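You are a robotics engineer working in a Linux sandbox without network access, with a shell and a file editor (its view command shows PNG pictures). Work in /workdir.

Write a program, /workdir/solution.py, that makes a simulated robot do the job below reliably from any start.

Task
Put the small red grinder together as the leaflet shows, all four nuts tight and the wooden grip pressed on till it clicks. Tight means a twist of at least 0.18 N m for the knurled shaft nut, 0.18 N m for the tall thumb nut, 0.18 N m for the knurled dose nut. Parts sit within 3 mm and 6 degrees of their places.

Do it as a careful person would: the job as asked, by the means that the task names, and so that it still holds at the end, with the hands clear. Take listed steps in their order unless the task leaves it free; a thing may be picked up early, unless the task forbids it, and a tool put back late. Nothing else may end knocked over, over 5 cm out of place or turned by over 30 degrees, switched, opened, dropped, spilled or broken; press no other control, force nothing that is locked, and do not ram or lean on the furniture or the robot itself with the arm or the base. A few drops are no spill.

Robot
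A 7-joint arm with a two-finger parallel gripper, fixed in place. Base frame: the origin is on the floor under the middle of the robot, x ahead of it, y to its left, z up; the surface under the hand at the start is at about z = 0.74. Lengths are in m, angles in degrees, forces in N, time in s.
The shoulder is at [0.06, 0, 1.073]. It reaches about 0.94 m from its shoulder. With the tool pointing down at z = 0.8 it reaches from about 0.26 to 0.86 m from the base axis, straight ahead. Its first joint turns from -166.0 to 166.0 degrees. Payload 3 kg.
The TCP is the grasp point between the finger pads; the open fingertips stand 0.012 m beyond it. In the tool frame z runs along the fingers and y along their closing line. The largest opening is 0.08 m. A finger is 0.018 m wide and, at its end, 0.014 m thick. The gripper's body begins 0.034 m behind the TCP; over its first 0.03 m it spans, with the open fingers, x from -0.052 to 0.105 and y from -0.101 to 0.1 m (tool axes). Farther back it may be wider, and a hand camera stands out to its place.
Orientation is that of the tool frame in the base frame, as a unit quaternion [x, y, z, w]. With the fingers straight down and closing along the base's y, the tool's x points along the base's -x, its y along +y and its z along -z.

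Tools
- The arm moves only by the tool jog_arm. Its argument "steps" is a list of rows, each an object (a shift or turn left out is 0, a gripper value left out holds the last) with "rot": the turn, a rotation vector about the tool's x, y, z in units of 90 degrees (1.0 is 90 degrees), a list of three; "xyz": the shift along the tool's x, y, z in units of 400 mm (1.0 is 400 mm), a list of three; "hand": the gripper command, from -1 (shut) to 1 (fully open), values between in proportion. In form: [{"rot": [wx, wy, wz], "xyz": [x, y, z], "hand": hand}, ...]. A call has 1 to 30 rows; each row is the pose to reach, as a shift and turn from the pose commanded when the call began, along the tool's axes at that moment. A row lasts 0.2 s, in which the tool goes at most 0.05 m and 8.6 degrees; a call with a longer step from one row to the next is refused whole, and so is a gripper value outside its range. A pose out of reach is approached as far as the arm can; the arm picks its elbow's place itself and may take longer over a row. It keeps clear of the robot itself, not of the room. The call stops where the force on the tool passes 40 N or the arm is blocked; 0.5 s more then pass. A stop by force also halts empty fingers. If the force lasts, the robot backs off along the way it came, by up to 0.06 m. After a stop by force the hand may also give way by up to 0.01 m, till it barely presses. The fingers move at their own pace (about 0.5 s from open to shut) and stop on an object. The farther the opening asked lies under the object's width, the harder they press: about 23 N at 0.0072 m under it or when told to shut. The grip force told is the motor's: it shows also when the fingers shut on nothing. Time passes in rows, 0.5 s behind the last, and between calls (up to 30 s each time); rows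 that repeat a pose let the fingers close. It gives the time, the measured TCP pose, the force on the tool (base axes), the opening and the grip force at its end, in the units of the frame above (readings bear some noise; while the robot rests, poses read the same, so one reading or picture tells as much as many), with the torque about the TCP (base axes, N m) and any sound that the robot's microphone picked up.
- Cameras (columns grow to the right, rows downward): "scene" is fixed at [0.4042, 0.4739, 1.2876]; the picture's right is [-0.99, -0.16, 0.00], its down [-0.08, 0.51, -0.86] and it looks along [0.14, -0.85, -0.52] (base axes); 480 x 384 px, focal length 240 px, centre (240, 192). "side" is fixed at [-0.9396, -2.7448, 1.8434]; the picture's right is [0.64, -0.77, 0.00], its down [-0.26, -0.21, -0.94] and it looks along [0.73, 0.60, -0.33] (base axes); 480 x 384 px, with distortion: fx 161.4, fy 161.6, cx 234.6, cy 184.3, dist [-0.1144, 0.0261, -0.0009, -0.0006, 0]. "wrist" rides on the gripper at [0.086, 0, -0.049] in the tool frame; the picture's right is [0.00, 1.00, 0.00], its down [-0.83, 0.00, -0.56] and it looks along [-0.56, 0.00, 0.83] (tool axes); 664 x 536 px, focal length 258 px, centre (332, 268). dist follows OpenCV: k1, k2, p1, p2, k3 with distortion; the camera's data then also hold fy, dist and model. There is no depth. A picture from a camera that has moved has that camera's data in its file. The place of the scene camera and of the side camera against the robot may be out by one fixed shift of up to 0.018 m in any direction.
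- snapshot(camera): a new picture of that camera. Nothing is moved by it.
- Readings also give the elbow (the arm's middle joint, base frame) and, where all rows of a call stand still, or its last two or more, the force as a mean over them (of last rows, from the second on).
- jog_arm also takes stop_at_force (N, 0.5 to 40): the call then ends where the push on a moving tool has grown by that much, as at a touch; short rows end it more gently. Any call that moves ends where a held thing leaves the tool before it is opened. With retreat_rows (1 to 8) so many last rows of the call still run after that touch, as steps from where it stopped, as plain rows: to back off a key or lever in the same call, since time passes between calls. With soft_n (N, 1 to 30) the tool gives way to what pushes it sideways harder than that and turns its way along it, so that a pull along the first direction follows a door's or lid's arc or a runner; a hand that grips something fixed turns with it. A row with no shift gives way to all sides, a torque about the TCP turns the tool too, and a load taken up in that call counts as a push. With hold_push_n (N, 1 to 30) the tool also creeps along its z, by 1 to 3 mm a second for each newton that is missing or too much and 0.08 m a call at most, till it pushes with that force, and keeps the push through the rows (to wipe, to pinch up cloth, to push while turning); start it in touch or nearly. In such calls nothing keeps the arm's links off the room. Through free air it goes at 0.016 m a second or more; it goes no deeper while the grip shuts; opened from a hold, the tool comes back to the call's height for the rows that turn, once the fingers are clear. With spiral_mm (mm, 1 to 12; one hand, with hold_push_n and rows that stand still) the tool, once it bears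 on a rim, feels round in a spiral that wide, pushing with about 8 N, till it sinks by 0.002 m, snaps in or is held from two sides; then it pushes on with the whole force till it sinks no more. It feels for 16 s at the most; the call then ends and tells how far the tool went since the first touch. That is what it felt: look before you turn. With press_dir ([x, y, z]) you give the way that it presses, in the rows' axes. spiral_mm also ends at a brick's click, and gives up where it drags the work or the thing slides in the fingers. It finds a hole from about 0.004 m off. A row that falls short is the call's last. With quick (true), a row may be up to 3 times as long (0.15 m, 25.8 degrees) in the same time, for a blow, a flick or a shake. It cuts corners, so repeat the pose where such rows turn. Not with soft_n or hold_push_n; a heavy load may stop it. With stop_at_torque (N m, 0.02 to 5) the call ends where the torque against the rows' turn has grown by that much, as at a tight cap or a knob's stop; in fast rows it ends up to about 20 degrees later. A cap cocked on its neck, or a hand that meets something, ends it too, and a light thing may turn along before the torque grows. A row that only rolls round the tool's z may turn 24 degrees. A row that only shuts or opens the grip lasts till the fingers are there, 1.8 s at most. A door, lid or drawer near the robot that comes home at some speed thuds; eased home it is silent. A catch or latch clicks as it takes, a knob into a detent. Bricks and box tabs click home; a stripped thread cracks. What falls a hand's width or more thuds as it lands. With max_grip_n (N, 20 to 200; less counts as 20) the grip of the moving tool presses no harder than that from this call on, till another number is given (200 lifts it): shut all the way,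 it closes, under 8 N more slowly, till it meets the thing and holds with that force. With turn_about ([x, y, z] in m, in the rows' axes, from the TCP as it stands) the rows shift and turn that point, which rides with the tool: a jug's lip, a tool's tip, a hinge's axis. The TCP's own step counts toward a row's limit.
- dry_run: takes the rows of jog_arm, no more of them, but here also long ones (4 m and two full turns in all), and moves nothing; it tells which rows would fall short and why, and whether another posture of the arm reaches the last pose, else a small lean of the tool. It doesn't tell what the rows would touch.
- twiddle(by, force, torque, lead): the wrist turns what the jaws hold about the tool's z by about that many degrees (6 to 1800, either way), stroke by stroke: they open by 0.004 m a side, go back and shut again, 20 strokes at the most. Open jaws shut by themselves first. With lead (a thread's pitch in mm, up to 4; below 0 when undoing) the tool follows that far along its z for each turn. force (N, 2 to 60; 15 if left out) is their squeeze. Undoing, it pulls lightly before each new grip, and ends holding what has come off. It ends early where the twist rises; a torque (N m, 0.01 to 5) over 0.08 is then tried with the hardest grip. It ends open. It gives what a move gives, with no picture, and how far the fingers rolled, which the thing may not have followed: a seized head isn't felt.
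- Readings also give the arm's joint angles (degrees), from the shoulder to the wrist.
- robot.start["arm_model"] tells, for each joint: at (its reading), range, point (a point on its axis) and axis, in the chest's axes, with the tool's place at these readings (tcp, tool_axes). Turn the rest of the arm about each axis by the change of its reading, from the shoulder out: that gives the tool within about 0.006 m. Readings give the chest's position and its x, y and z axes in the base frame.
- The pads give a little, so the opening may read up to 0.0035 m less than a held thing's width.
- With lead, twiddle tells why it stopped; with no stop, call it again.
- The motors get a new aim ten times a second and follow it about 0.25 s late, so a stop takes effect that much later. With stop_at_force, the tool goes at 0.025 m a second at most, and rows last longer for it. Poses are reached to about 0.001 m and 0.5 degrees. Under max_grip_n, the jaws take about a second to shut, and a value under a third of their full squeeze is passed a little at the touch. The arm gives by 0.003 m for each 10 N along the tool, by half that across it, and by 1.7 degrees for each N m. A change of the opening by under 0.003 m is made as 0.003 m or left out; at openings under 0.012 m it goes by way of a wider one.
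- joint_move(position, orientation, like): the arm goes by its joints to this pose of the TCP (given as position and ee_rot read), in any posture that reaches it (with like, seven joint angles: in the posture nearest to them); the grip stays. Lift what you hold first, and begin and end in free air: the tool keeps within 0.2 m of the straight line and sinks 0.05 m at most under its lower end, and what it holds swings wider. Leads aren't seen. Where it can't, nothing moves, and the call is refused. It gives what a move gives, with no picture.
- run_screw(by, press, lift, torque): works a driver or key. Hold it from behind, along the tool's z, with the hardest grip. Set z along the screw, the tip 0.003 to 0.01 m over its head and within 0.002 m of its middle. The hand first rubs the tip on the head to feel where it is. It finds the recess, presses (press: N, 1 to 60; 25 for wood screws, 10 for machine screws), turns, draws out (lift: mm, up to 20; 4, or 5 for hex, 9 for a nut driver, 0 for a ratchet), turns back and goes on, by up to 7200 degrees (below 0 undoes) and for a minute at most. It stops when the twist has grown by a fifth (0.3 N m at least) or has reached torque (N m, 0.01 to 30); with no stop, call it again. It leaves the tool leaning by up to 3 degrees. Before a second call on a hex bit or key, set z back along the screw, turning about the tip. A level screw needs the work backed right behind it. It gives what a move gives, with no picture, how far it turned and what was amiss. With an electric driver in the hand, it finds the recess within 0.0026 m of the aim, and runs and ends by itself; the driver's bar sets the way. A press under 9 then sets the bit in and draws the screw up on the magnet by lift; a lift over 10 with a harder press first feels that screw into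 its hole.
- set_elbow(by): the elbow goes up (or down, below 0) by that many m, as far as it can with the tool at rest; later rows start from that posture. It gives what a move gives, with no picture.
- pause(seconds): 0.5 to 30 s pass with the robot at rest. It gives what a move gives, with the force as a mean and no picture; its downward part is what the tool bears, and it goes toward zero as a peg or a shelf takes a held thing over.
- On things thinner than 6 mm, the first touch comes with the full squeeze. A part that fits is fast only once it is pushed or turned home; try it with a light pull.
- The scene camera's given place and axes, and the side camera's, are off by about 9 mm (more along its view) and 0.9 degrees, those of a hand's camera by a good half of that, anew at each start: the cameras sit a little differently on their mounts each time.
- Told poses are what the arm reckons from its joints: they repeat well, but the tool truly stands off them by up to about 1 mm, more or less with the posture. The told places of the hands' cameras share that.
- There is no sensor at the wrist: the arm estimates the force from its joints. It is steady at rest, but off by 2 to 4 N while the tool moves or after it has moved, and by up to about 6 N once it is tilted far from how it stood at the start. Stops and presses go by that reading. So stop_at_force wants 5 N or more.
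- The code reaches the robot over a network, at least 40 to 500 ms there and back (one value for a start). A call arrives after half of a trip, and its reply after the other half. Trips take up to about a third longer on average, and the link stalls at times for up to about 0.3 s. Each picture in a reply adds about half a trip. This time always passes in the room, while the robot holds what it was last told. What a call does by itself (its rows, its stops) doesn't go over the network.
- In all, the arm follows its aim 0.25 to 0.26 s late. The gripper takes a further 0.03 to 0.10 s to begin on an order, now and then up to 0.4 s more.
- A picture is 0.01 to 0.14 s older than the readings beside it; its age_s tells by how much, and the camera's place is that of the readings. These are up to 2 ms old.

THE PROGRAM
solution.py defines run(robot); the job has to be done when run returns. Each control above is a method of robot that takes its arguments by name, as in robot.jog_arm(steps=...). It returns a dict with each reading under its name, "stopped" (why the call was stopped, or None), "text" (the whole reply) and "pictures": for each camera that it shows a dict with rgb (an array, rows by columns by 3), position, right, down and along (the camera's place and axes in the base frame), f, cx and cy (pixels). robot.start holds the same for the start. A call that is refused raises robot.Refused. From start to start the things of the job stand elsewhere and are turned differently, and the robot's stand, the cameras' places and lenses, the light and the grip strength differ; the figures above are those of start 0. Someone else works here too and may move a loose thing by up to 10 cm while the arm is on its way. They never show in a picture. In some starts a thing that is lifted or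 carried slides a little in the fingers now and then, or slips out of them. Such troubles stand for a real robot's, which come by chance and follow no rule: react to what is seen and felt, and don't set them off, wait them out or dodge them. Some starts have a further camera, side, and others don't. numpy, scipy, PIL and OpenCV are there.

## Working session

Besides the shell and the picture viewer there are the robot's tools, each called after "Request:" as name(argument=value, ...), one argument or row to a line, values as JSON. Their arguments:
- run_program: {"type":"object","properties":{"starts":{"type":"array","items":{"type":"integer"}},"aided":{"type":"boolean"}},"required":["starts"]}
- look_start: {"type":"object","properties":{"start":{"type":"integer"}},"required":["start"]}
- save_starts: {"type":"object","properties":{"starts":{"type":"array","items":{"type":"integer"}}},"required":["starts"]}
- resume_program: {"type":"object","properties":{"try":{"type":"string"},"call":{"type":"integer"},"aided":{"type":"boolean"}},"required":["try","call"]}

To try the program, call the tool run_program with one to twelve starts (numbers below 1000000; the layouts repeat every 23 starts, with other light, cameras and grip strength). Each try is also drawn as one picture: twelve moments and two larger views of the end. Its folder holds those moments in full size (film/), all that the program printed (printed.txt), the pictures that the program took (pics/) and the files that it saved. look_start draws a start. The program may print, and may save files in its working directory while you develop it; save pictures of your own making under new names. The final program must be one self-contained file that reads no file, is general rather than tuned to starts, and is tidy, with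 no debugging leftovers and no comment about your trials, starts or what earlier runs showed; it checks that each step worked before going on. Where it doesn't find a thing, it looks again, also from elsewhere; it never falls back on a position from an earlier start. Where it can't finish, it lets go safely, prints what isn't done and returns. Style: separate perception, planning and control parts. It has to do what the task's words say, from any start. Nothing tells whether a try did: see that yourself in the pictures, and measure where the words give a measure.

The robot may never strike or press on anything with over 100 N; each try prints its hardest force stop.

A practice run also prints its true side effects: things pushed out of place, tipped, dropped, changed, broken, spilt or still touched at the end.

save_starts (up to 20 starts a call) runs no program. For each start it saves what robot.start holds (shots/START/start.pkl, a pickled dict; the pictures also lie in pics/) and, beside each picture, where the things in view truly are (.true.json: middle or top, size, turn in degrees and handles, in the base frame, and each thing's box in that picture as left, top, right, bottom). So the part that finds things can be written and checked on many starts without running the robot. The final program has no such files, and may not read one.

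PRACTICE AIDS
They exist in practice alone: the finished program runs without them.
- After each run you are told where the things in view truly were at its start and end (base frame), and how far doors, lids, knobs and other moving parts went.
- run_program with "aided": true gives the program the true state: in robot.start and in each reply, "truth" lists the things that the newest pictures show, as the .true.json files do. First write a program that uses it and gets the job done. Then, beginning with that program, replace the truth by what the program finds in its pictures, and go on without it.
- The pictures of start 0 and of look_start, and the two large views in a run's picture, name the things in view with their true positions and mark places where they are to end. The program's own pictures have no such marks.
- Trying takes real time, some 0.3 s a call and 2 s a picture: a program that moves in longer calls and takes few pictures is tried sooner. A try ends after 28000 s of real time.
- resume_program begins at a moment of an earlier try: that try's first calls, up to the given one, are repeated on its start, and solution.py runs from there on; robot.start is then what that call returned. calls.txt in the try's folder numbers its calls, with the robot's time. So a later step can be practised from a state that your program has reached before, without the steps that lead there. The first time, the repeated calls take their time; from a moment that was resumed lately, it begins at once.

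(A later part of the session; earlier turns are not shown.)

```bash
cd /workdir && cat src/f_plan.py
```

```text
def surface(shape, step):
    points = shape.skin(step)
    return np.float32(points[shape.distance(points) > -0.1 * step])


@functools.lru_cache(maxsize=None)
def finger_points(opening):
    return surface(Shape(*finger_blocks(opening, opening)), 4 * MM)


def placed(poses, points):
    """The points as each of the poses places them; x, y and z come first."""
    poses = np.float32(poses).transpose(1, 0, 2)[:3]
    return poses[..., :3] @ np.float32(points.T) + poses[..., 3:]


HAND_POINTS = surface(HAND, 11 * MM)
HAND_CORNERS = np.vstack([solid.hull() for solid in HAND.solids])
# Margins in mm, from the least that will do, and the cost of having none wider.
FINGER_MARGINS = ((1, 3.0), (2, 1.5), (3.5, 0.5), (6, 0.0))
HAND_MARGINS = ((3.5, 3.0), (7, 1.0), (13, 0.0))
PLAYS = ((6.5, 0.0), (4.5, 0.5), (2.8, 1.5))


class Relief:
    """The tops and undersides of things, or of what they have above some height, over a square of level cells."""

    def __init__(self, things, middle, reach, cell, above=0.0):
        self.low = np.float32(middle[:2]) - reach
        self.cell = cell
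        self.size = int(2 * reach / cell)
        layers = np.full((2, self.size ** 2), -9, np.float32)
        for thing in things:
            if (np.abs(thing.low + thing.high - 2 * middle) < thing.high - thing.low + 2 * reach)[:2].all():
                points = placed(thing.pose[None], thing.shape.skin(1.3 * cell))[:, 0]
                points = points[:, points[2] > above]
                for layer, sign in zip(layers, (1, -1)):
                    np.maximum.at(layer, self.cells(points), sign * points[2])
        layers = layers.reshape(2, self.size, self.size)
        layers[:, [0, -1]] = layers[:, :, [0, -1]] = -9
        self.layers = [cv2.morphologyEx(layer, cv2.MORPH_CLOSE, np.ones((3, 3))) for layer in layers]
        self.grown = {}

    def cells(self, points):
        row, column = (np.clip((points[axis] - self.low[axis]) / self.cell, 0, self.size - 1).astype(np.int32)
                       for axis in (0, 1))
        return row * self.size + column

    def layer(self, index, margin):
        """The tops (0) or the negated undersides (1), grown by a margin in mm."""
        if (index, margin) not in self.grown:
            grow = cv2.dilate if margin > 0 else cv2.erode
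            disc = cv2.getStructuringElement(cv2.MORPH_ELLIPSE, (2 * round(abs(margin) * MM / self.cell) + 1,) * 2)
            layer = grow(self.layers[index], disc) + np.float32(margin * MM)
            layer[[0, -1]] = layer[:, [0, -1]] = -9
            self.grown[index, margin] = layer.ravel()
        return self.grown[index, margin]

    def crowding(self, points, margins, way=()):
        """The cost, for each set of points, of leaving by the corners of a way and then straight up."""
        costs = np.zeros(points.shape[1])
        stops = [np.zeros(3)] + [start + share * (end - start) for start, end in zip([np.zeros(3), *way], way)
                                 for share in (0.1, 0.25, 0.5, 0.75, 1)]
        for stop in stops:
            moved = points + np.float32(np.atleast_2d(stop)).T[..., None]
            cells, here = self.cells(moved), np.full(len(costs), np.inf)
            for margin, cost in margins:
                clear = moved[2] > self.layer(0, margin)[cells]
                if stop is not stops[-1]:
                    clear |= -moved[2] > self.layer(1, margin)[cells]
                here[clear.all(axis=1)] = cost
            costs = np.maximum(costs, here)
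        return costs

    def clears(self, points, margin, way=()):
        return self.crowding(points, [(margin, 0.0)], way) == 0

    def covers(self, points):
        """Whether something hangs or lies over any of the points."""
        undersides = -self.layer(1, -1.5)[self.cells(points)]
        return ((undersides > points[2] + 4 * MM) & (undersides < 8)).any()


class Room:
    """What the arm has to keep clear of: things, and a level floor."""

    def __init__(self, things, floor=TABLE):
        self.things = list(things)
        self.floor = floor
        self.reliefs = {}

    def without(self, thing):
        return Room([other for other in self.things if other is not thing], self.floor)

    def whole(self):
        return Relief(self.things, np.zeros(3), 1.2, 4 * MM)

    def astray(self):
        return Relief([thing for thing in self.things if thing.loose], np.zeros(3), 1.2, 8 * MM)

    def headroom(self, points):
        """How far each set of points may sink and stay well above things, wherever a loose one may have been put."""
        tops = np.maximum(self.whole.layer(0, 20)[self.whole.cells(points)],
                          self.astray.layer(0, 120)[self.astray.cells(points)] - 105 * MM)
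        return (points[2] - np.maximum(tops, self.floor + 35 * MM)).min(axis=1)

    def about(self, point):
        key = tuple(np.round(point[:2] / 0.05))
        if key not in self.reliefs:
            self.reliefs[key] = Relief(self.things, np.r_[key, 0] * 0.05, 0.26, MM)
        return self.reliefs[key]

    def heights(self, points):
        return points[2].min(axis=-1) - self.floor

    def crowding(self, balls):
        """The cost, for each set of the arm's balls, of being so near to things."""
        gaps = balls[..., 2].min(axis=1) - self.floor
        for thing in self.things:
            near = ((balls > thing.low - 80 * MM) & (balls < thing.high + 80 * MM)).all(axis=2)
            if near.any():
                np.minimum.at(gaps, np.nonzero(near)[0], thing.shape.distance(apply(inverse(thing.pose), balls[near])))
        return np.where(gaps > 53 * MM, 6 * np.maximum(0, (82 * MM - gaps) / (27 * MM)) ** 2, np.inf)


class Grasps:
    """Poses of the tool in a thing's frame. A row holds one grasp and those that the thing's symmetry makes of it."""

    def __init__(self, kind, grasps):
        poses, self.widths, self.costs = map(np.array, zip(*grasps))
        count = kind.folds or 36
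        turns = np.array([frame(rotation=turn(Z * 2 * np.pi * index / count)) for index in range(count)])
        self.poses = turns @ poses[:, None]


def leaning(lean):
    """The tool's rotation when it points down, but for a lean about its closing line that raises the camera."""
    return turn(Y * lean) @ np.diag([-1.0, 1, -1])


def pinches(kind, hold, lean, heights, backs):
    """The grasps of one hold with the tool leaning so far about the fingers' closing line."""
    rotation = leaning(lean)
    yaws = np.arange(0, 360 / kind.folds, 360 / hold.turns) * DEG if kind.folds else [0.0]
    touched = np.array(list(itertools.product((-3.5 * MM, 3.5 * MM), np.array([-1, 1]) * (hold.width / 2 - MM), [hold.span.mean()])))
    for (rank, height), place, back in itertools.product(heights, hold.places, backs if lean else [0]):
        pose = frame(np.r_[place, height] + back * np.sign(lean) * X - PAD_MIDDLE * rotation[:, 2], rotation)
        line = apply(inverse(pose), np.r_[place, 0] + np.linspace(*hold.span, 100)[:, None] * Z)
        contact = np.mean(np.abs(line[:, ::2] - [0, PAD_MIDDLE]).max(axis=1) < 8.5 * MM) * np.ptp(hold.span)
        cost = hold.cost + 0.4 * rank + back / (6 * MM) + 2 * max(0.0, 1 - contact / (9 * MM))
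        for turned in (frame(rotation=turn(Z * yaw)) for yaw in yaws if contact > min(4 * MM, 0.9 * np.ptp(hold.span))):
            if (kind.shape.distance(apply(turned, np.r_[place, 0] + touched)).max() < 2 * MM
                    and kind.shape.distance(apply(turned @ pose, finger_points(hold.width + 2 * MM))).min() > 0.2 * MM):
                yield turned @ pose, hold.width, cost


@functools.lru_cache(maxsize=None)
def fitting_grasps(kind):
    """Every pinch across the thing's axis by which it can be fitted."""
    leans = np.r_[0:45:5, 45:141 if kind.rolls else 61:7.5] * DEG
    grasps = []
    for hold, lean in itertools.product(kind.holds, np.r_[leans, -leans[1:]]):
        lowest = hold.floor + 1.8 * MM + 8.6 * MM * np.cos(lean) + 9 * MM * abs(np.sin(lean))
        grasps += pinches(kind, hold, lean, enumerate(np.unique(np.maximum(hold.heights, lowest))), hold.backs)
    return Grasps(kind, grasps)


@functools.lru_cache(maxsize=None)
def stretching_grasps(kind):
    """Finely graded pinches with the fingertips, for a thing at the very end of the arm's reach."""
    hold = kind.holds[0]
    heights = list(enumerate(hold.heights[-1] + np.array([0, 1.5]) * MM))
    return Grasps(kind, [grasp for lean in np.arange(0, 40, 0.75) * DEG
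                         for grasp in pinches(kind, hold, lean, heights, np.array([0, 2, 4]) * MM)])


@functools.lru_cache(maxsize=None)
def turning_grasps(kind):
    """Pinches across the thing's axis from every side, its underside too."""
    grasps = []
    for hold, lean in itertools.product([*kind.holds, *kind.spare_holds], np.arange(-174, 181, 6) * DEG):
        heights = [(0, hold.span.mean()), *enumerate(hold.heights, 1), *enumerate(hold.span.sum() - hold.heights, 1)]
        grasps += pinches(kind, hold, lean, heights, (0, 4 * MM)[:1 + (hold.width > 8 * MM)])
    return Grasps(kind, grasps)


@functools.lru_cache(maxsize=None)
def slanting_grasps(kind):
    """Pinches of a lying thing by its ends or corners: good enough to shift it, but not to fit it."""
    skin, grasps = kind.shape.skin(MM), []
    skin = skin[np.abs(skin[:, 0]) < 3 * MM]
    for slant, height, lean, back in itertools.product(
            np.arange(-70, 71, 10) * DEG, np.linspace(0.2, 0.8, 5) * kind.shape.high[2],
            np.arange(-40, 41, 10) * DEG, np.array([0, 3.5]) * MM):
        flat = turn(X * slant) @ np.array([-Y, Z, -X]).T
        strip = (skin - height * Z) @ flat
        strip = strip[np.abs(strip[:, 0]) < 9 * MM]
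        if not len(strip):
            continue
        ends = np.array([strip[side * strip[:, 1] > (side * strip[:, 1]).max() - 0.4 * MM].mean(axis=0) for side in (-1, 1)])
        width, skew = round(np.ptp(strip[:, 1]) / (2 * MM)) * 2 * MM, np.abs(ends[:, 0]).max()
        if skew < 5.5 * MM:
            pose = frame(height * Z + flat @ [0, ends[:, 1].mean(), -back], flat @ turn(Y * lean)) @ frame(-PAD_MIDDLE * Z)
            if kind.shape.distance(apply(pose, finger_points(width + 4 * MM))).min() > 0.2 * MM:
                grasps.append((pose, width, (skew + back) / (3 * MM)))
    return Grasps(kind, grasps)


def releases(kind, grasp):
    """The rotations at which a thing so gripped may be let go over the table, and the cost of how it will then lie."""
    leans = np.arange(-180, 180, 6)
    rotations = np.array([leaning(lean * DEG) for lean in leans]) @ grasp[:3, :3].T
    rests = kind.tips_to(rotations)
    costs = (rests + np.roll(rests, 1) + np.roll(rests, -1)) / (12 * DEG) + tilt(rotations) / (6 * DEG)
    return [(rotation, cost) for lean, rotation, cost in zip(leans, rotations, costs) if -55 < lean < 75]


class Access(NamedTuple):
    """How the hand gets at a thing: its way out when open, and its way out when it holds the thing."""
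    cost: float
    thing: Thing
    grasp: np.ndarray
    joints: np.ndarray
    width: float
    opening: float
    open_way: tuple
    held_way: tuple


class Site:
    """The ways to get at a thing at one pose among others, worked out as they are asked for.

    For a place where the thing is to be put, held_way says how it gets there; it goes ahead of the hand.
    """

    def __init__(self, chain, others, thing, grasps, held_way=None, cost=0.0):
        self.chain = chain
        self.others = others
        self.thing = thing
        self.grasps = grasps
        self.held_way = held_way
        self.tools = thing.pose @ grasps.poses
        lean = np.pi - tilt(self.tools)
        lowest = self.tools[..., 2, 3] + (self.tools[..., 2, :3] @ HAND_CORNERS.T).min(axis=-1) - others.floor
        self.costs = np.where((lean < 75 * DEG) & chain.spans(self.tools), cost + (lean / (30 * DEG)) ** 2, np.inf)
        self.costs += np.where(lowest > 3.5 * MM, np.maximum(0, 1 - lowest / (10 * MM)), np.inf)
        if held_way:
            self.costs[(self.tools[..., :3, 3] - thing.middle) @ held_way[-1] < 0] = np.inf
        self.accesses = {}

    def own(self):
        return Relief([self.thing], self.thing.middle, self.thing.shape.span + 20 * MM, MM)

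    def lifts(self):
        """The ways by which the thing itself can leave its place, and their costs."""
        if self.held_way is not None:
            return [(self.held_way, 0.0)]
        points = placed(self.thing.pose[None], self.thing.shape.skin(2 * MM))
        near, rise, low = self.others.about(self.thing.middle), 4 * MM * Z, self.thing.low[2]
        if 12 * MM < low - TABLE < 30 * MM:  # it may lie on the grinder's base, under the doser
            near = Relief(self.others.things, self.thing.middle, self.thing.shape.span + 60 * MM, MM, low + 10 * MM)
        ways = [(rise, rise + 45 * MM * level(angle)) for angle in np.arange(0, 360, 30) * DEG]
        return [((), 0.0)] * (not near.covers(points)) + [(way, 1.5) for way in ways if near.clears(points, -1.5, way)[0]]

    def passes(self, points, margin, way):
        """Whether each set of points gets past the thing itself: by a straight way, if there is one, and then up."""
        free = self.own.clears(points + np.float32(way[0]).T[..., None] if way else points, margin)
        for share in (0, 0.15, 0.35, 0.6) if way else ():
            local = apply(inverse(self.thing.pose), points.transpose(1, 2, 0) + share * way[0][:, None])
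            near = np.linalg.norm(local - self.thing.shape.middle, axis=2) < self.thing.shape.span + margin * MM
            free[np.nonzero(near)[0][self.thing.shape.distance(local[near]) < 0.6 * margin * MM]] = False
        return free

    def best(self, rows):
        """For each row of grasps, the cheapest access or None."""
        fresh = [row for row in rows if row not in self.accesses]
        self.accesses.update(dict.fromkeys(fresh))
        for width in np.unique(self.grasps.widths[fresh]):
            wanted = np.isin(np.arange(len(self.costs)), fresh) & (self.grasps.widths == width)
            chosen = np.argwhere(np.isfinite(self.costs) & wanted[:, None])
            for some in batches(len(chosen), 150):
                for (row, _), access in zip(chosen[some], self.assess(tuple(chosen[some].T), width)):
                    if access.cost < (self.accesses[row].cost if self.accesses[row] else np.inf):
                        self.accesses[row] = access
        return [self.accesses[row] for row in rows]

    def postures(self, tools):
        """The arm's postures for the tool's poses, and their costs. The elbow swings aside if the forearm needs room."""
        joints, slack = self.chain.solve(tools)
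        crowding = self.others.crowding(self.chain.links(joints))
        costs, tight = self.chain.strain(joints, slack) + crowding, np.flatnonzero((crowding > 5) & (slack > 0))
        for seeds in joints[tight] + np.radians([[[0, 0, swing, 0, -swing, 0, 0]] for swing in (55, -55)]) if len(tight) else ():
< truncated lines 299-406 >
...s(self, others, thing, grasps):
        """Sites on a spare spot, with the thing turned every way in which it can rest."""
        spot = self.spare_spot(others, thing)
        rests = [(0, 0.0), (90, 0.0), (102, 0.5), (115, 1.5)] if thing.kind.rolls else [(0, 0.0)]
        return [Site(self.chain, others, Thing(thing.kind, frame(spot, turn(Z * yaw * DEG)) @ thing.kind.resting(rest)),
                     grasps, (), cost)
                for rest, cost in rests for yaw in (range(0, 360, 45) if rest or thing.kind.folds else [0])]

    def tipped_places(self, others, thing, grasps):
        """Sites on or just over a spare spot for a thing that is held one way; the more upright it ends, the cheaper."""
        spot, sites = self.spare_spot(others, thing), []
        for (rotation, cost), drop, yaw in itertools.product(
                releases(thing.kind, grasps.poses[0, 0]), (0, 5 * MM, 10 * MM, 16 * MM), range(0, 360, 45)):
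            pose = frame(spot + drop * Z, turn(Z * yaw * DEG)) @ thing.kind.grounded(rotation)
            sites.append(Site(self.chain, others, Thing(thing.kind, pose), grasps, (), 3 + drop / (4 * MM) + cost))
        return sites

    def picks(self, others, thing, grasps):
        """The sites at which the thing can be picked up. Grasps like those that have failed there cost more."""
        sites = [Site(self.chain, others, version, grasps) for version in thing.versions()]
        for site, tool in itertools.product(sites, self.shunned):
            if np.linalg.norm(tool[:3, 3] - thing.middle) < thing.shape.span + 10 * MM:
                site.costs += 3 * np.exp(-((site.tools - tool)[..., :3, :3] ** 2).sum(axis=(2, 3)) / 0.4)
        return sites

    def placing(self, sites):
        """The best access at any of the sites, for a thing that is already held."""
        best = None
        for site in sorted(sites, key=lambda site: site.costs.min()):
            if site.costs.min() < (best.cost if best else np.inf):
                best = min(filter(None, [best, *site.best([0])]), key=lambda access: access.cost, default=None)
        return best

    def transfer(self, room, thing, step, body):
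        """The next move that brings the thing to the step's seat, and whether it ends there.

        If it cannot go there at once, it is put down elsewhere to be gripped anew, or a neighbour is put aside.
        """
        others, grasps = room.without(thing), fitting_grasps(thing.kind)
        picks, seats = self.picks(others, thing, grasps), self.seats(others, step, body, grasps)
        direct = pair(picks, seats)
        if direct and direct.cost < 11:
            return direct, True
        move = self.freeing(room, thing, grasps) or self.detour(others, picks, seats, direct.cost + 3 if direct else np.inf)
        if not move and not (direct and direct.cost < 16) and tilt(thing.pose) > 10 * DEG:
            move = self.righting(others, thing)
        if not move and not direct:
            move = self.clearing(room, thing)
        return (move, False) if move else (direct, True)

    def detour(self, others, picks, seats, limit):
        """The best move to a spare place from which the thing can go on to its seat."""
        best, thing, grasps = None, picks[0].thing, picks[0].grasps
        for place in self.spare_places(others, thing, grasps):
            first = pair(picks, [place], limit)
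            if first:
                settled = Thing(thing.kind, thing.kind.settled(place.thing.pose))
                second = pair(self.picks(others, settled, grasps), seats, min(limit - first.cost, 11))
                if second:
                    best, limit = first, 0.85 * (first.cost + second.cost)
        return best

    def righting(self, others, thing):
        """A move that turns a fallen thing as far toward upright as the hand can, and lets it tip the rest of the way."""
        grasps, picks, best = turning_grasps(thing.kind), [], None
        for site in self.picks(others, thing, grasps):
            rows = np.flatnonzero(np.isfinite(site.costs.min(axis=1)))
            picks += [(grasps.costs[row] + pick.cost, pick) for row, pick in zip(rows, site.best(rows)) if pick]
        picks.sort(key=lambda entry: entry[0] + min(cost for _, cost in releases(thing.kind, entry[1].grasp)))
        for cost, pick in picks[:12]:
            place = self.placing(self.tipped_places(others, thing, Grasps(thing.kind, [(pick.grasp, pick.width, 0.0)])))
            if place and tilt(place.thing.pose) < max(tilt(thing.pose) - 30 * DEG, 10 * DEG):
                best = min(filter(None, [best, Transfer(cost + place.cost, pick, place)]), key=lambda move: move.cost)
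        return best

    def makeshifts(self, thing):
        """Sets of pinches that will do to shift a thing as it lies."""
        small_and_lying = thing.lying and thing.shape.span < 40 * MM
        far = np.linalg.norm(thing.middle - self.chain.shoulder) > 0.8
        return [grasps(thing.kind) for grasps, apt in
                ((slanting_grasps, small_and_lying), (turning_grasps, True), (stretching_grasps, far)) if apt]

    def clearing(self, room, thing):
        """A move that takes a thing from a tight corner into the open as it lies, by any pinch that will hold."""
        others, best = room.without(thing), None
        spot, choices = self.spare_spot(others, thing), self.makeshifts(thing)
        rests = [frame(spot, turn(Z * yaw * DEG)) @ thing.kind.grounded(thing.pose[:3, :3]) for yaw in range(0, 360, 45)]
        for grasps in choices:
            places = [Site(self.chain, others, Thing(thing.kind, rest), grasps, ()) for rest in rests]
            best = pair(self.picks(others, thing, grasps), places, best.cost if best else np.inf) or best
        return best or next(filter(None, (self.freeing(room, thing, grasps, 16) for grasps in choices)), None)

    def aside(self, room, thing, grasps, limit=np.inf):
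        others = room.without(thing)
        return pair(self.picks(others, thing, grasps), self.spare_places(others, thing, grasps), limit)

    def freeing(self, room, thing, grasps, limit=12):
        """A move that takes away a loose neighbour that is in the way."""
        points, effort = thing.points(), self.effort(room.things, thing, grasps, limit)
        gaps = {other: other.shape.distance(apply(inverse(other.pose), points)).min() - (other.high[2] - TABLE)
                for other in room.things if other.loose and other is not thing}
        near = [other for other in sorted(gaps, key=gaps.get) if gaps[other] < 0.06]
        for gone in [[other] for other in near] + [near] * (len(near) > 1):
            if self.effort([other for other in room.things if other not in gone], thing, grasps, limit) < effort - 2:
                for other in gone:
                    move = self.aside(room, other, fitting_grasps(other.kind), 12)
                    if move:
                        return move
        return None

    def effort(self, things, thing, grasps=None, limit=12):
        """The least cost of getting at the thing among the others, up to a limit."""
        sites = self.picks(Room(things).without(thing), thing, grasps or fitting_grasps(thing.kind))
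        there_and_back = pair(sites, sites, 2 * limit)
        return there_and_back.pick.cost if there_and_back else limit

    def walled_in(self, room, thing, earlier, body):
        """Whether the thing will be harder to get at, or beyond reach, once the parts of the earlier steps are fitted."""
        fixed = [other for other in room.things if not other.loose]
        built = fixed + [Thing(step.kind, body @ step.seat) for step in earlier]
        later = self.effort(built, thing)
        return (later > 4 and later > self.effort(fixed, thing) + 1.5
                or later > 10 and all(self.effort(built, thing, grasps) > 10 for grasps in self.makeshifts(thing)))

    def vantage(self, room, joints, mount, points, distance, earlier=(), leans=(34, 22, 46, 10, 58)):
        """A tool pose and posture from which the camera sees the points, from another side than the earlier views."""
        target = points.mean(axis=0)
        choices = list(itertools.product((1, 1.2, 1.45, 1.8), range(len(leans)), np.arange(0, 360, 20) * DEG))
        cameras = np.array([gaze(target, scale * distance, azimuth, leans[rank] * DEG) for scale, rank, azimuth in choices])
        tools = cameras @ inverse(mount.true)
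        postures, slack = self.chain.solve(tools)
        moving = placed(tools, np.vstack([HAND_POINTS, finger_points(0.08)]))
        costs = (np.array([3 * (scale - 1) + 0.25 * rank for scale, rank, _ in choices])
                 + self.chain.strain(postures, slack) + 0.2 * np.abs(postures - joints).max(axis=1)
                 + 3 * room.crowding(self.chain.links(postures)))
        costs[~room.whole.clears(moving, 24) | (moving[2].min(axis=1) < max(room.floor, TABLE + 0.1) + 20 * MM)] = np.inf
        for view in earlier:
            angle = np.arccos(np.clip(cameras[:, :3, 2] @ unit(target - view.camera[:3, 3]), -1, 1))
            costs += 4 * np.maximum(0, 1 - angle / (55 * DEG))
        screens = [(thing.shape, thing.pose) for thing in room.things if thing.high[2] > points[:, 2].min() + 20 * MM]
        best, limit = None, np.inf
        for index in np.argsort(costs):
            if costs[index] >= limit:
                break
            cost = costs[index] + 6 * screened(points, cameras[index, :3, 3], screens).mean()
            if cost < limit:
                best, limit = (tools[index], postures[index]), cost - 0.2
        return best

    def stance(self, room, strokes, opening):
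        """Of some strokes (lists of tool poses), the one with the most room and ease, with its first posture."""
        tools = np.vstack(strokes)
        postures, slack = self.chain.solve(tools)
        near = room.about(tools[0, :3, 3])
        costs = (self.chain.strain(postures, slack) + room.crowding(self.chain.links(postures))
                 + near.crowding(placed(tools, HAND_POINTS), HAND_MARGINS)
                 + near.crowding(placed(tools, finger_points(opening)), FINGER_MARGINS)).reshape(len(strokes), -1).sum(axis=1)
        if costs.min() == np.inf:
            return None
        return strokes[costs.argmin()], postures[costs.argmin() * len(strokes[0])]

    def swing(self, room, first, last, moving, margin, lowest):
        """The tool's poses as the joints go from one posture to another; None if things or a least height are in the way."""
        postures = np.linspace(first, last, 2 + int(np.abs(last - first).max() / (1.5 * DEG)))
        arc = self.chain.forward(postures)[0]
        points = placed(arc, moving)
        free = points[2].min() > lowest and room.whole.clears(points, margin).all()
        return arc if free and room.crowding(self.chain.links(postures)).max() < 1.5 + 30 / margin ** 2 else None

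    def climb(self, room, tool, joints, height, moving):
        """The poses by which the tool gets up to a height, and the posture there.

        It rises straight as far as that is easy for the arm, and then at a slant toward easier reach.
        """
        rise = max(0.0, height - tool[2, 3])
        straight = np.array([shifted(tool, share * rise * Z) for share in np.linspace(0, 1, 2 + int(rise / 0.025))])
        postures, slack = self.chain.solve(straight, joints)
        easy = (slack > np.clip(slack[0] - DEG, 0, 6 * DEG)) & (postures[:, 3] < 158 * DEG)
        top = np.argmin(np.r_[easy[1:], False])
        if top == len(straight) - 1:
            return straight[top:], postures[top]
        outward = (tool[:3, 3] - self.chain.shoulder) * [1, 1, 0]
        easier = heading(outward) + np.pi * (np.linalg.norm(outward) > 0.5)
        further, ends = self.chain.solve(np.array([
            shifted(straight[-1], shift * level(easier + side * DEG))
            for shift in (0.03, 0.06, 0.1, 0.16, 0.24) for side in (0, 30, -30, 60, -60)]), postures[top])
        for posture in further[self.chain.ease(further, ends) > 6 * DEG]:
            arc = self.swing(room, postures[top], posture, moving, 4, room.floor)
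            if arc is not None:
                return np.vstack([straight[top:top + 1], arc[1:]]), posture
        top = np.argmin(np.r_[(slack[1:] >= 0) & (postures[1:, 3] < 173 * DEG), False])
        return straight[top:top + 1], postures[top]

    def skim(self, room, postures, moving, ends):
        """The tool's poses for the postures, lowered as far as things, the arm and the heights of the two ends allow."""
        arc = self.chain.forward(postures)[0]
        most = np.maximum(0, room.headroom(placed(arc, moving)))
        most[[0, -1]] = np.minimum(most[[0, -1]], arc[[0, -1], 2, 3] - ends)
        drops, easy = np.zeros(len(arc)), np.ones(len(arc), bool)
        for share in (0.25, 0.5, 0.75, 1):
            joints, slack = self.chain.solve(np.array([shifted(pose, -share * drop * Z) for pose, drop in zip(arc, most)]), postures)
            easy &= self.chain.strain(joints, slack) + room.crowding(self.chain.links(joints)) < 4
            easy &= (self.chain.ease(joints, slack) > 5 * DEG) & (joints[:, 5] > 10 * DEG)
            drops[easy] = share * most[easy]
        along = np.cumsum([0] + [max(shift, 0.2 * swing) for shift, swing in map(apart, arc, arc[1:])])
        drops = (drops + 1.2 * np.maximum(0, np.abs(along - along[:, None]) - 15 * MM)).min(axis=1)
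        return np.array([shifted(pose, -max(0.0, drop) * Z) for pose, drop in zip(arc, drops)])

    def route(self, room, start, joints, goal, goal_joints, carried, low):
        """Legs of tool poses from start to goal: up, across as the joints swing, and down.

        carried are the points of the fingers and of what they hold, in the tool's frame. On the way across they
        stay above all that is loose, since it may have been moved. A low way spares what slips a deep fall.
        """
        moving = np.vstack([HAND_POINTS, carried])
        lowest = max(room.floor, TABLE + 0.1) + 15 * MM
        for height in np.arange(min(start[2, 3], goal[2, 3]), TABLE + 0.6, 0.02):
            if all(placed(tool[None], moving)[2].min() + max(0.0, height - tool[2, 3]) > lowest for tool in (start, goal)):
                rising, first = self.climb(room, start, joints, height, moving)
                sinking, last = self.climb(room, goal, goal_joints, height, moving)
                arc = self.swing(room, first, last, moving, 16, lowest)
                if arc is not None:
                    if low:
                        ends = [tool[2, 3] if len(way) == 1 else way[-1][2, 3] for tool, way in ((start, rising), (goal, sinking))]
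                        arc = self.skim(room, np.linspace(first, last, len(arc)), moving, ends)
                    way = np.vstack([rising[:-1], arc, sinking[:-1][::-1]])
                    return [way[:1], way[1:], goal[None]]
        return None
```

```bash
cd /workdir && sed -n 295,410p src/f_plan.py
```

```text
        joints, slack = self.chain.solve(tools)
        crowding = self.others.crowding(self.chain.links(joints))
        costs, tight = self.chain.strain(joints, slack) + crowding, np.flatnonzero((crowding > 5) & (slack > 0))
        for seeds in joints[tight] + np.radians([[[0, 0, swing, 0, -swing, 0, 0]] for swing in (55, -55)]) if len(tight) else ():
            swung, slack = self.chain.solve(tools[tight], seeds)
            cost = 1 + self.chain.strain(swung, slack) + self.others.crowding(self.chain.links(swung))
            better = cost < costs[tight]
            joints[tight[better]], costs[tight[better]] = swung[better], cost[better]
        return joints, costs

    def assess(self, chosen, width):
        tools, near = self.tools[chosen], self.others.about(self.thing.middle)
        hand, shut = placed(tools, HAND_POINTS), placed(tools, finger_points(width))
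        costs, openings, backed = np.full(len(tools), np.inf), np.zeros(len(tools)), np.zeros(len(tools), bool)
        back = -60 * MM * tools[:, :3, 2]
        for slanting in (False, True):
            rest = np.flatnonzero((costs > 2) & (tools[:, 2, 2] > -0.98) if slanting else costs > 0)
            way = (back[rest],) if slanting else ()
            extra = slanting + near.crowding(hand[:, rest], HAND_MARGINS, way)
            extra[~self.passes(hand[:, rest], HAND_MARGINS[0][0], way)] = np.inf
            for play, cost in PLAYS:
                opening = float(np.clip(width + 2 * play * MM, 13 * MM, 80 * MM))
                live = extra + cost < costs[rest]
                index, live_way = rest[live], tuple(corner[live] for corner in way)
                fingers = placed(tools[index], finger_points(opening))
                total = extra[live] + cost + near.crowding(fingers, FINGER_MARGINS, live_way)
                better = (total < costs[index]) & self.passes(fingers, 1, live_way) & (self.others.heights(fingers) > MM)
                costs[index[better]], openings[index[better]], backed[index[better]] = total[better], opening, slanting
        lift = np.full(len(tools), -1)
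        for number, (way, cost) in enumerate(self.lifts):
            rest = np.flatnonzero(np.isfinite(costs) & (lift < 0))
            extra = 0.5 * near.crowding(shut[:, rest], FINGER_MARGINS, way) + cost
            good = np.isfinite(extra) & near.clears(hand[:, rest], HAND_MARGINS[0][0], way)
            costs[rest[good]] += extra[good]
            lift[rest[good]] = number
        costs[lift < 0] = np.inf
        joints, live = np.zeros((len(tools), 7)), lift >= 0
        if live.any():
            joints[live], strain = self.postures(tools[live])
            costs[live] += self.costs[chosen][live] + strain
            hovers = tools.copy()
            hovers[:, :3, 3] += back * backed[:, None]
            hovers[:, 2, 3] = np.maximum(hovers[:, 2, 3], self.thing.high[2] + 37 * MM)
            costs[np.flatnonzero(live)[self.chain.solve(hovers[live], joints[live])[1] < 0]] = np.inf
            for corner in (self.held_way or ())[-2:]:
                costs[live] += self.chain.strain(*self.chain.solve(frame(corner) @ tools[live], joints[live])) / 2
        return [Access(costs[index], self.thing, grasp, joints[index], width, openings[index],
                       (back[index],) if backed[index] else (), self.lifts[lift[index]][0] if live[index] else ())
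                for index, grasp in enumerate(self.grasps.poses[chosen])]


class Transfer(NamedTuple):
    cost: float
    pick: Access
    place: Access


def pair(picks, places, limit=np.inf):
    """The cheapest way to take a thing from one of the picks to one of the places without letting go."""
    costs, best = picks[0].grasps.costs, None
    for pick, place in itertools.product(picks, places) if picks[0].lifts else ():
        bounds = costs + pick.costs.min(axis=1) + place.costs.min(axis=1)
        order = np.argsort(bounds)
        for rows in np.array_split(order, 1 + pick.costs.size // 150):
            rows = rows[bounds[rows] < limit]
            if not len(rows):
                break
            rows = [row for row, first in zip(rows, pick.best(rows))
                    if first and costs[row] + first.cost + place.costs[row].min() < limit]
            for row, first, last in zip(rows, pick.best(rows), place.best(rows)):
                if last and costs[row] + first.cost + last.cost < limit:
                    best = Transfer(costs[row] + first.cost + last.cost, first, last)
                    limit = best.cost
    return best


def raised(tool, height):
    """The tool's pose lifted, if need be, till the fingertips are at that height."""
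    return shifted(tool, max(0.0, height - apply(tool, finger_points(30 * MM))[:, 2].min()) * Z)


def gaze(target, distance, azimuth, lean):
    """A camera that looks at the target, leaning from straight down toward the azimuth."""
    rotation = turn(Z * azimuth) @ turn(-Y * lean) @ np.array([Y, X, -Z])
    return frame(target - distance * rotation[:, 2], rotation)


class Planner:
    """Chooses grasps, places to look from and ways between them."""

    def __init__(self, chain):
        self.chain = chain
        self.shunned = []

    def seats(self, others, step, body, grasps):
        """The sites at which a step's part may be let go: on its seat or, where that is too tight, just above."""
        return [Site(self.chain, others, Thing(step.kind, shifted(step.landing(body), drop * Z)), grasps,
                     tuple(body[:3, :3] @ corner for corner in way), drop / (2.5 * MM))
                for drop in step.drops for way in step.ways]

    def spare_spot(self, others, thing):
        """The spot on the table that is farthest from other things and still in easy reach."""
        relief, body = Room(others.things + [thing]).whole, next(other for other in others.things if other.kind is BODY)
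        spots = apply(body.pose, np.mgrid[-140:200:4, -500:501:4, 0:1].reshape(3, -1).T * MM)
        free, lofty = (cv2.distanceTransform(np.uint8(relief.layers[0] < top), cv2.DIST_L2, 5).ravel()[relief.cells(spots.T)]
                       * relief.cell for top in (0, TABLE + 40 * MM))
        reach = np.linalg.norm((spots - self.chain.shoulder)[:, :2], axis=1)
        merits = (np.minimum(free, thing.shape.span + max(0.06, 2 * thing.shape.high[2])) + 0.4 * np.minimum(lofty, 0.15)
                  - 30 * (reach - 0.55) ** 4 - 0.02 * np.linalg.norm(spots - thing.middle, axis=1))
        return spots[merits.argmax()]

    def spare_places(self, others, thing, grasps):
        """Sites on a spare spot, with the thing turned every way in which it can rest."""
        spot = self.spare_spot(others, thing)
        rests = [(0, 0.0), (90, 0.0), (102, 0.5), (115, 1.5)] if thing.kind.rolls else [(0, 0.0)]
        return [Site(self.chain, others, Thing(thing.kind, frame(spot, turn(Z * yaw * DEG)) @ thing.kind.resting(rest)),
```

```bash
cd /workdir && cat src/e_chain.py src/g_arm.py
```

```text
# ======================================================================================
# Planning
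# ======================================================================================

class Chain:
    """The arm's kinematics, for many postures at once."""

    def __init__(self, start):
        model = start["arm_model"]
        chest = frame(start["chest position"], np.array(start["chest axes"], float).T)
        self.rest = np.radians(model["at"])
        self.low, self.high = np.radians(model["range"]).T
        self.middle = (self.low + self.high) / 2
        self.points = apply(chest, model["point"])
        self.axes = unit(np.array(model["axis"]) @ chest[:3, :3].T)
        self.tool = chest @ frame(model["tcp"], Rotation.from_matrix(np.array(model["tool_axes"]).T).as_matrix())
        self.shoulder = self.points[1]
        self.cross = np.array([np.cross(np.eye(3), axis) for axis in self.axes])

    def forward(self, joints):
        """The tool's poses, and the joints' points and axes."""
        rotation, shift = np.tile(np.eye(3), (len(joints), 1, 1)), np.zeros((len(joints), 3))
        points, axes = [], []
        for angle, point, axis, cross in zip((joints - self.rest).T, self.points, self.axes, self.cross):
            points.append(rotation @ point + shift)
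            axes.append(rotation @ axis)
            angle = angle[:, None, None]
            rotation = rotation @ (np.eye(3) + np.sin(angle) * cross + (1 - np.cos(angle)) * (cross @ cross))
            shift = points[-1] - rotation @ point
        poses = np.tile(np.eye(4), (len(joints), 1, 1))
        poses[:, :3, :3], poses[:, :3, 3] = rotation, shift
        return poses @ self.tool, np.stack(points, axis=1), np.stack(axes, axis=1)

    def spans(self, poses):
        """Whether the arm is long enough for each of the tool's poses."""
        wrist = apply(inverse(self.tool), self.points[5])
        x, y, z = np.einsum("...ij,...i->j...", poses[..., :3, :3], self.shoulder - poses[..., :3, 3])
        length = np.linalg.norm(self.points[[1, 5]] - self.points[3], axis=1).sum()
        return np.hypot(np.hypot(x, y) - np.hypot(*wrist[:2]), z - wrist[2]) < length + MM

    def seeds(self, poses):
        """Elbow-up postures that face the poses and have about their roll."""
        wrists = poses[:, :3, 3] - 0.2 * poses[:, :3, 2] - self.shoulder
        joints = np.tile(np.radians([0.0, 25, 0, 100, 0, 70, 0]), (len(poses), 1))
        joints[:, 0] = np.arctan2(wrists[:, 1], wrists[:, 0])
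        relative = self.forward(joints)[0][:, :3, :3].transpose(0, 2, 1) @ poses[:, :3, :3]
        roll = np.arctan2(relative[:, 1, 0] - relative[:, 0, 1], relative[:, 0, 0] + relative[:, 1, 1])
        joints[:, 6] = self.middle[6] + wrap(roll - self.middle[6])
        return joints

    def solve(self, poses, seeds=None):
        """Postures for the poses, and the slack (radians) that each leaves to a limit; below 0 if none."""
        joints = self.seeds(poses) if seeds is None else np.array(np.broadcast_to(seeds, (len(poses), 7)))
        low, high = self.low.copy(), self.high.copy()
        low[3], high[3] = 28 * DEG, 184 * DEG  # where the elbow cannot fold so far, the arm swings it aside
        liked = joints.copy()
        for count in range(30):
            reached, points, axes = self.forward(joints)
            miss = np.c_[poses[:, :3, 3] - reached[:, :3, 3], 0.3 * Rotation.from_matrix(
                poses[:, :3, :3] @ reached[:, :3, :3].transpose(0, 2, 1)).as_rotvec()]
            slope = np.concatenate([np.cross(axes, reached[:, None, :3, 3] - points), 0.3 * axes], axis=2)
            drift = (liked - joints) * np.array([0, 0, 0.3, 0, 0.1, 0, 0]) * (count < 20)
            square = slope.transpose(0, 2, 1) @ slope + np.eye(6) * (2e-3 if count < 10 else 2e-5)
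            wanted = miss - np.einsum("nji,nj->ni", slope, drift)
            step = drift + (slope @ np.linalg.solve(square, wanted[..., None]))[..., 0]
            step /= np.maximum(1, np.abs(step).max(axis=1, keepdims=True) / 0.4)
            joints = np.clip(joints + step, low, high)
        slack = np.minimum(joints - low, high - joints).min(axis=1)
        return joints, np.where(np.linalg.norm(miss, axis=1) < 0.3 * MM, slack, -1.0)

    def ease(self, joints, slack):
        """The slack, less what an elbow that is folded tight takes from it."""
        return np.where(slack >= 0, np.minimum(slack, 163 * DEG - joints[:, 3]), -np.inf)

    def strain(self, joints, slack):
        """The cost of postures that are near a limit, or have the wrist stretched straight."""
        cost = (1.5 * np.maximum(0, 1 - self.ease(joints, slack) / (25 * DEG)) ** 2
                + 6 * np.maximum(0, joints[:, 3] / (6 * DEG) - 28) ** 2 + 0.9 * np.maximum(0, 1 - joints[:, 5] / (8 * DEG)) ** 2
                + 0.3 * joints[:, 4] ** 4 + 0.04 * (joints[:, 6] - self.middle[6]) ** 2)
        return np.where(slack > 1 * DEG, cost, np.inf)

    def links(self, joints):
        """The middles of balls, 50 mm in radius, that hold the forearm and the wrist."""
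        _, points, axes = self.forward(joints)
        elbow, wrist, flange = points[:, 3], points[:, 5], points[:, 6] - 0.1 * axes[:, 6]
        forearm = [wrist - back * MM * axes[:, 4] + side * MM * axes[:, 5] for back, side in
                   ((0, -12), (0, 18), (0, 44), (0, 66), (0, 88), (28, 68), (55, 60), (110, 55), (160, 25),
                    (200, 0), (250, 0), (300, 0))]
        return np.stack(forearm + [elbow, flange, (flange + wrist) / 2], axis=1)


# ======================================================================================
# Control
# ======================================================================================

class Setback(Exception):
    """Something went otherwise than planned."""


class Impasse(Setback):
    """A setback that trying again will hardly overcome."""


class Arm:
    """The robot's controls in terms of poses."""

    def __init__(self, robot):
        self.robot = robot
        self.reading = robot.start
        self.aim = self.pose
        self.chain = Chain(robot.start)
        self.mount = Mount()
        self.sounds = []

    @property
    def pose(self):
        return frame(self.reading["position"], Rotation.from_quat(self.reading["ee_rot"]).as_matrix())

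    @property
    def joints(self):
        """The joint angles; of the two sets for the shoulder that give this posture, the usual one."""
        joints = np.radians(self.reading["joint angles"])
        if self.flipped:
            joints[:3] = wrap(joints[0] + np.pi), -joints[1], wrap(joints[2] + np.pi)
        return joints

    @property
    def flipped(self):
        return abs(self.reading["joint angles"][2]) > 100

    @property
    def opening(self):
        return self.reading["opening"]

    @property
    def halted(self):
        return bool(self.reading["stopped"]) or self.said("out of reach")

    def said(self, words):
        return words in self.reading["text"]

    def call(self, control, **arguments):
        try:
            self.reading = getattr(self.robot, control)(**arguments)
        except self.robot.Refused as refusal:
            raise Setback(f"{control} was refused: {refusal}") from refusal
        self.sounds += [self.reading["heard"]] if self.reading.get("heard") else []

    def reckon(self, aim):
        """Keeps track of the commanded pose, which the readings give only with some play."""
        lost = self.halted or self.said("commanded pose is now the measured") or apart(aim, self.pose)[0] > 12 * MM
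        self.aim = self.pose if lost else between(aim, self.pose, [0.5])[0]

    def follow(self, legs, step=35 * MM, **guards):
        """Takes the tool through the poses of each leg, resting between legs; tells whether nothing stopped it."""
        way = [self.aim]
        for leg in legs:
            poses = np.array([way[-1], *leg])
            moves = [apart(first, second) for first, second in zip(poses, poses[1:])]
            rows = np.r_[0, np.cumsum([max(shift / step, swing / (7 * DEG)) + 1e-9 for shift, swing in moves])]
            if rows[-1] * step > 0.05 * MM:
                way += [way[-1]] * 2 * (len(way) > 1)
                for place in np.interp(np.linspace(0, rows[-1], int(rows[-1]) + 2)[1:], rows, np.arange(len(rows))):
                    index = min(int(place), len(leg) - 1)
                    way.append(between(poses[index], poses[index + 1], [place - index])[0])
        for first in range(1, len(way), 30):
            poses = np.array(way[first:first + 30])
            rows = [{"xyz": (move[:3, 3] / 0.4).tolist(), "rot": (turn_vector(move) / (90 * DEG)).tolist()}
                    for move in inverse(self.aim) @ poses]
            self.call("jog_arm", steps=rows, **guards)
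            self.reckon(poses[-1])
            if self.halted:
                return False
        return True

    def raise_elbow(self, joints):
        """Brings the elbow, which drifts sideways as the tool moves, back up to where that posture has it."""
        postures, slack = self.chain.solve(self.aim[None], joints)
        planned, now = self.chain.forward(np.array([postures[0], self.joints]))[1][:, 3]
        if slack[0] > 0 and np.linalg.norm(planned - now) > 60 * MM and planned[2] > now[2] + 5 * MM:
            self.call("set_elbow", by=float(planned[2] - now[2]))
            self.reckon(self.aim)

    def take_posture(self, joints):
        self.call("joint_move", position=self.aim[:3, 3].tolist(), like=np.degrees(joints).tolist(),
                  orientation=Rotation.from_matrix(self.aim[:3, :3]).as_quat().tolist())
        self.reckon(self.aim)

    def feel(self, goal, force=6.0, step=4 * MM, play=2 * MM):
        """Moves slowly and straight toward the goal till something is in the way; tells whether it got there.

        The force is only estimated, so a touch counts once it has been felt twice.
        """
        left = np.inf
        while not self.follow([[goal]], step, stop_at_force=force):
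            before, left = left, apart(self.pose, goal)[0]
            if not 3 * MM < left < before - 2.5 * MM or self.said("left the tool"):
                break
        return apart(self.pose, goal)[0] < play

    def search_hole(self, force):
        """Presses down and feels round in a spiral."""
        self.call("jog_arm", steps=[{}] * 3, hold_push_n=force, spiral_mm=4, press_dir=(-self.aim[2, :3]).tolist())
        self.aim = self.pose

    def twiddle(self, angle):
        """Turns a nut along its thread; tells whether it came to be tight."""
        self.call("twiddle", by=angle, force=20, torque=0.3, lead=np.sign(angle) * PITCH / MM)
        self.aim = self.pose
        return self.said("torque asked for")

    def spread(self, opening):
        self.call("jog_arm", steps=[{"hand": float(np.clip(opening / (40 * MM) - 1, -1, 1))}])

    def rest(self):
        self.call("pause", seconds=0.5)
        self.reckon(self.aim)

    def look(self):
        self.rest()
        return View(self.robot.snapshot(camera="wrist")["pictures"]["wrist"], self.pose, self.opening, self.mount)
```

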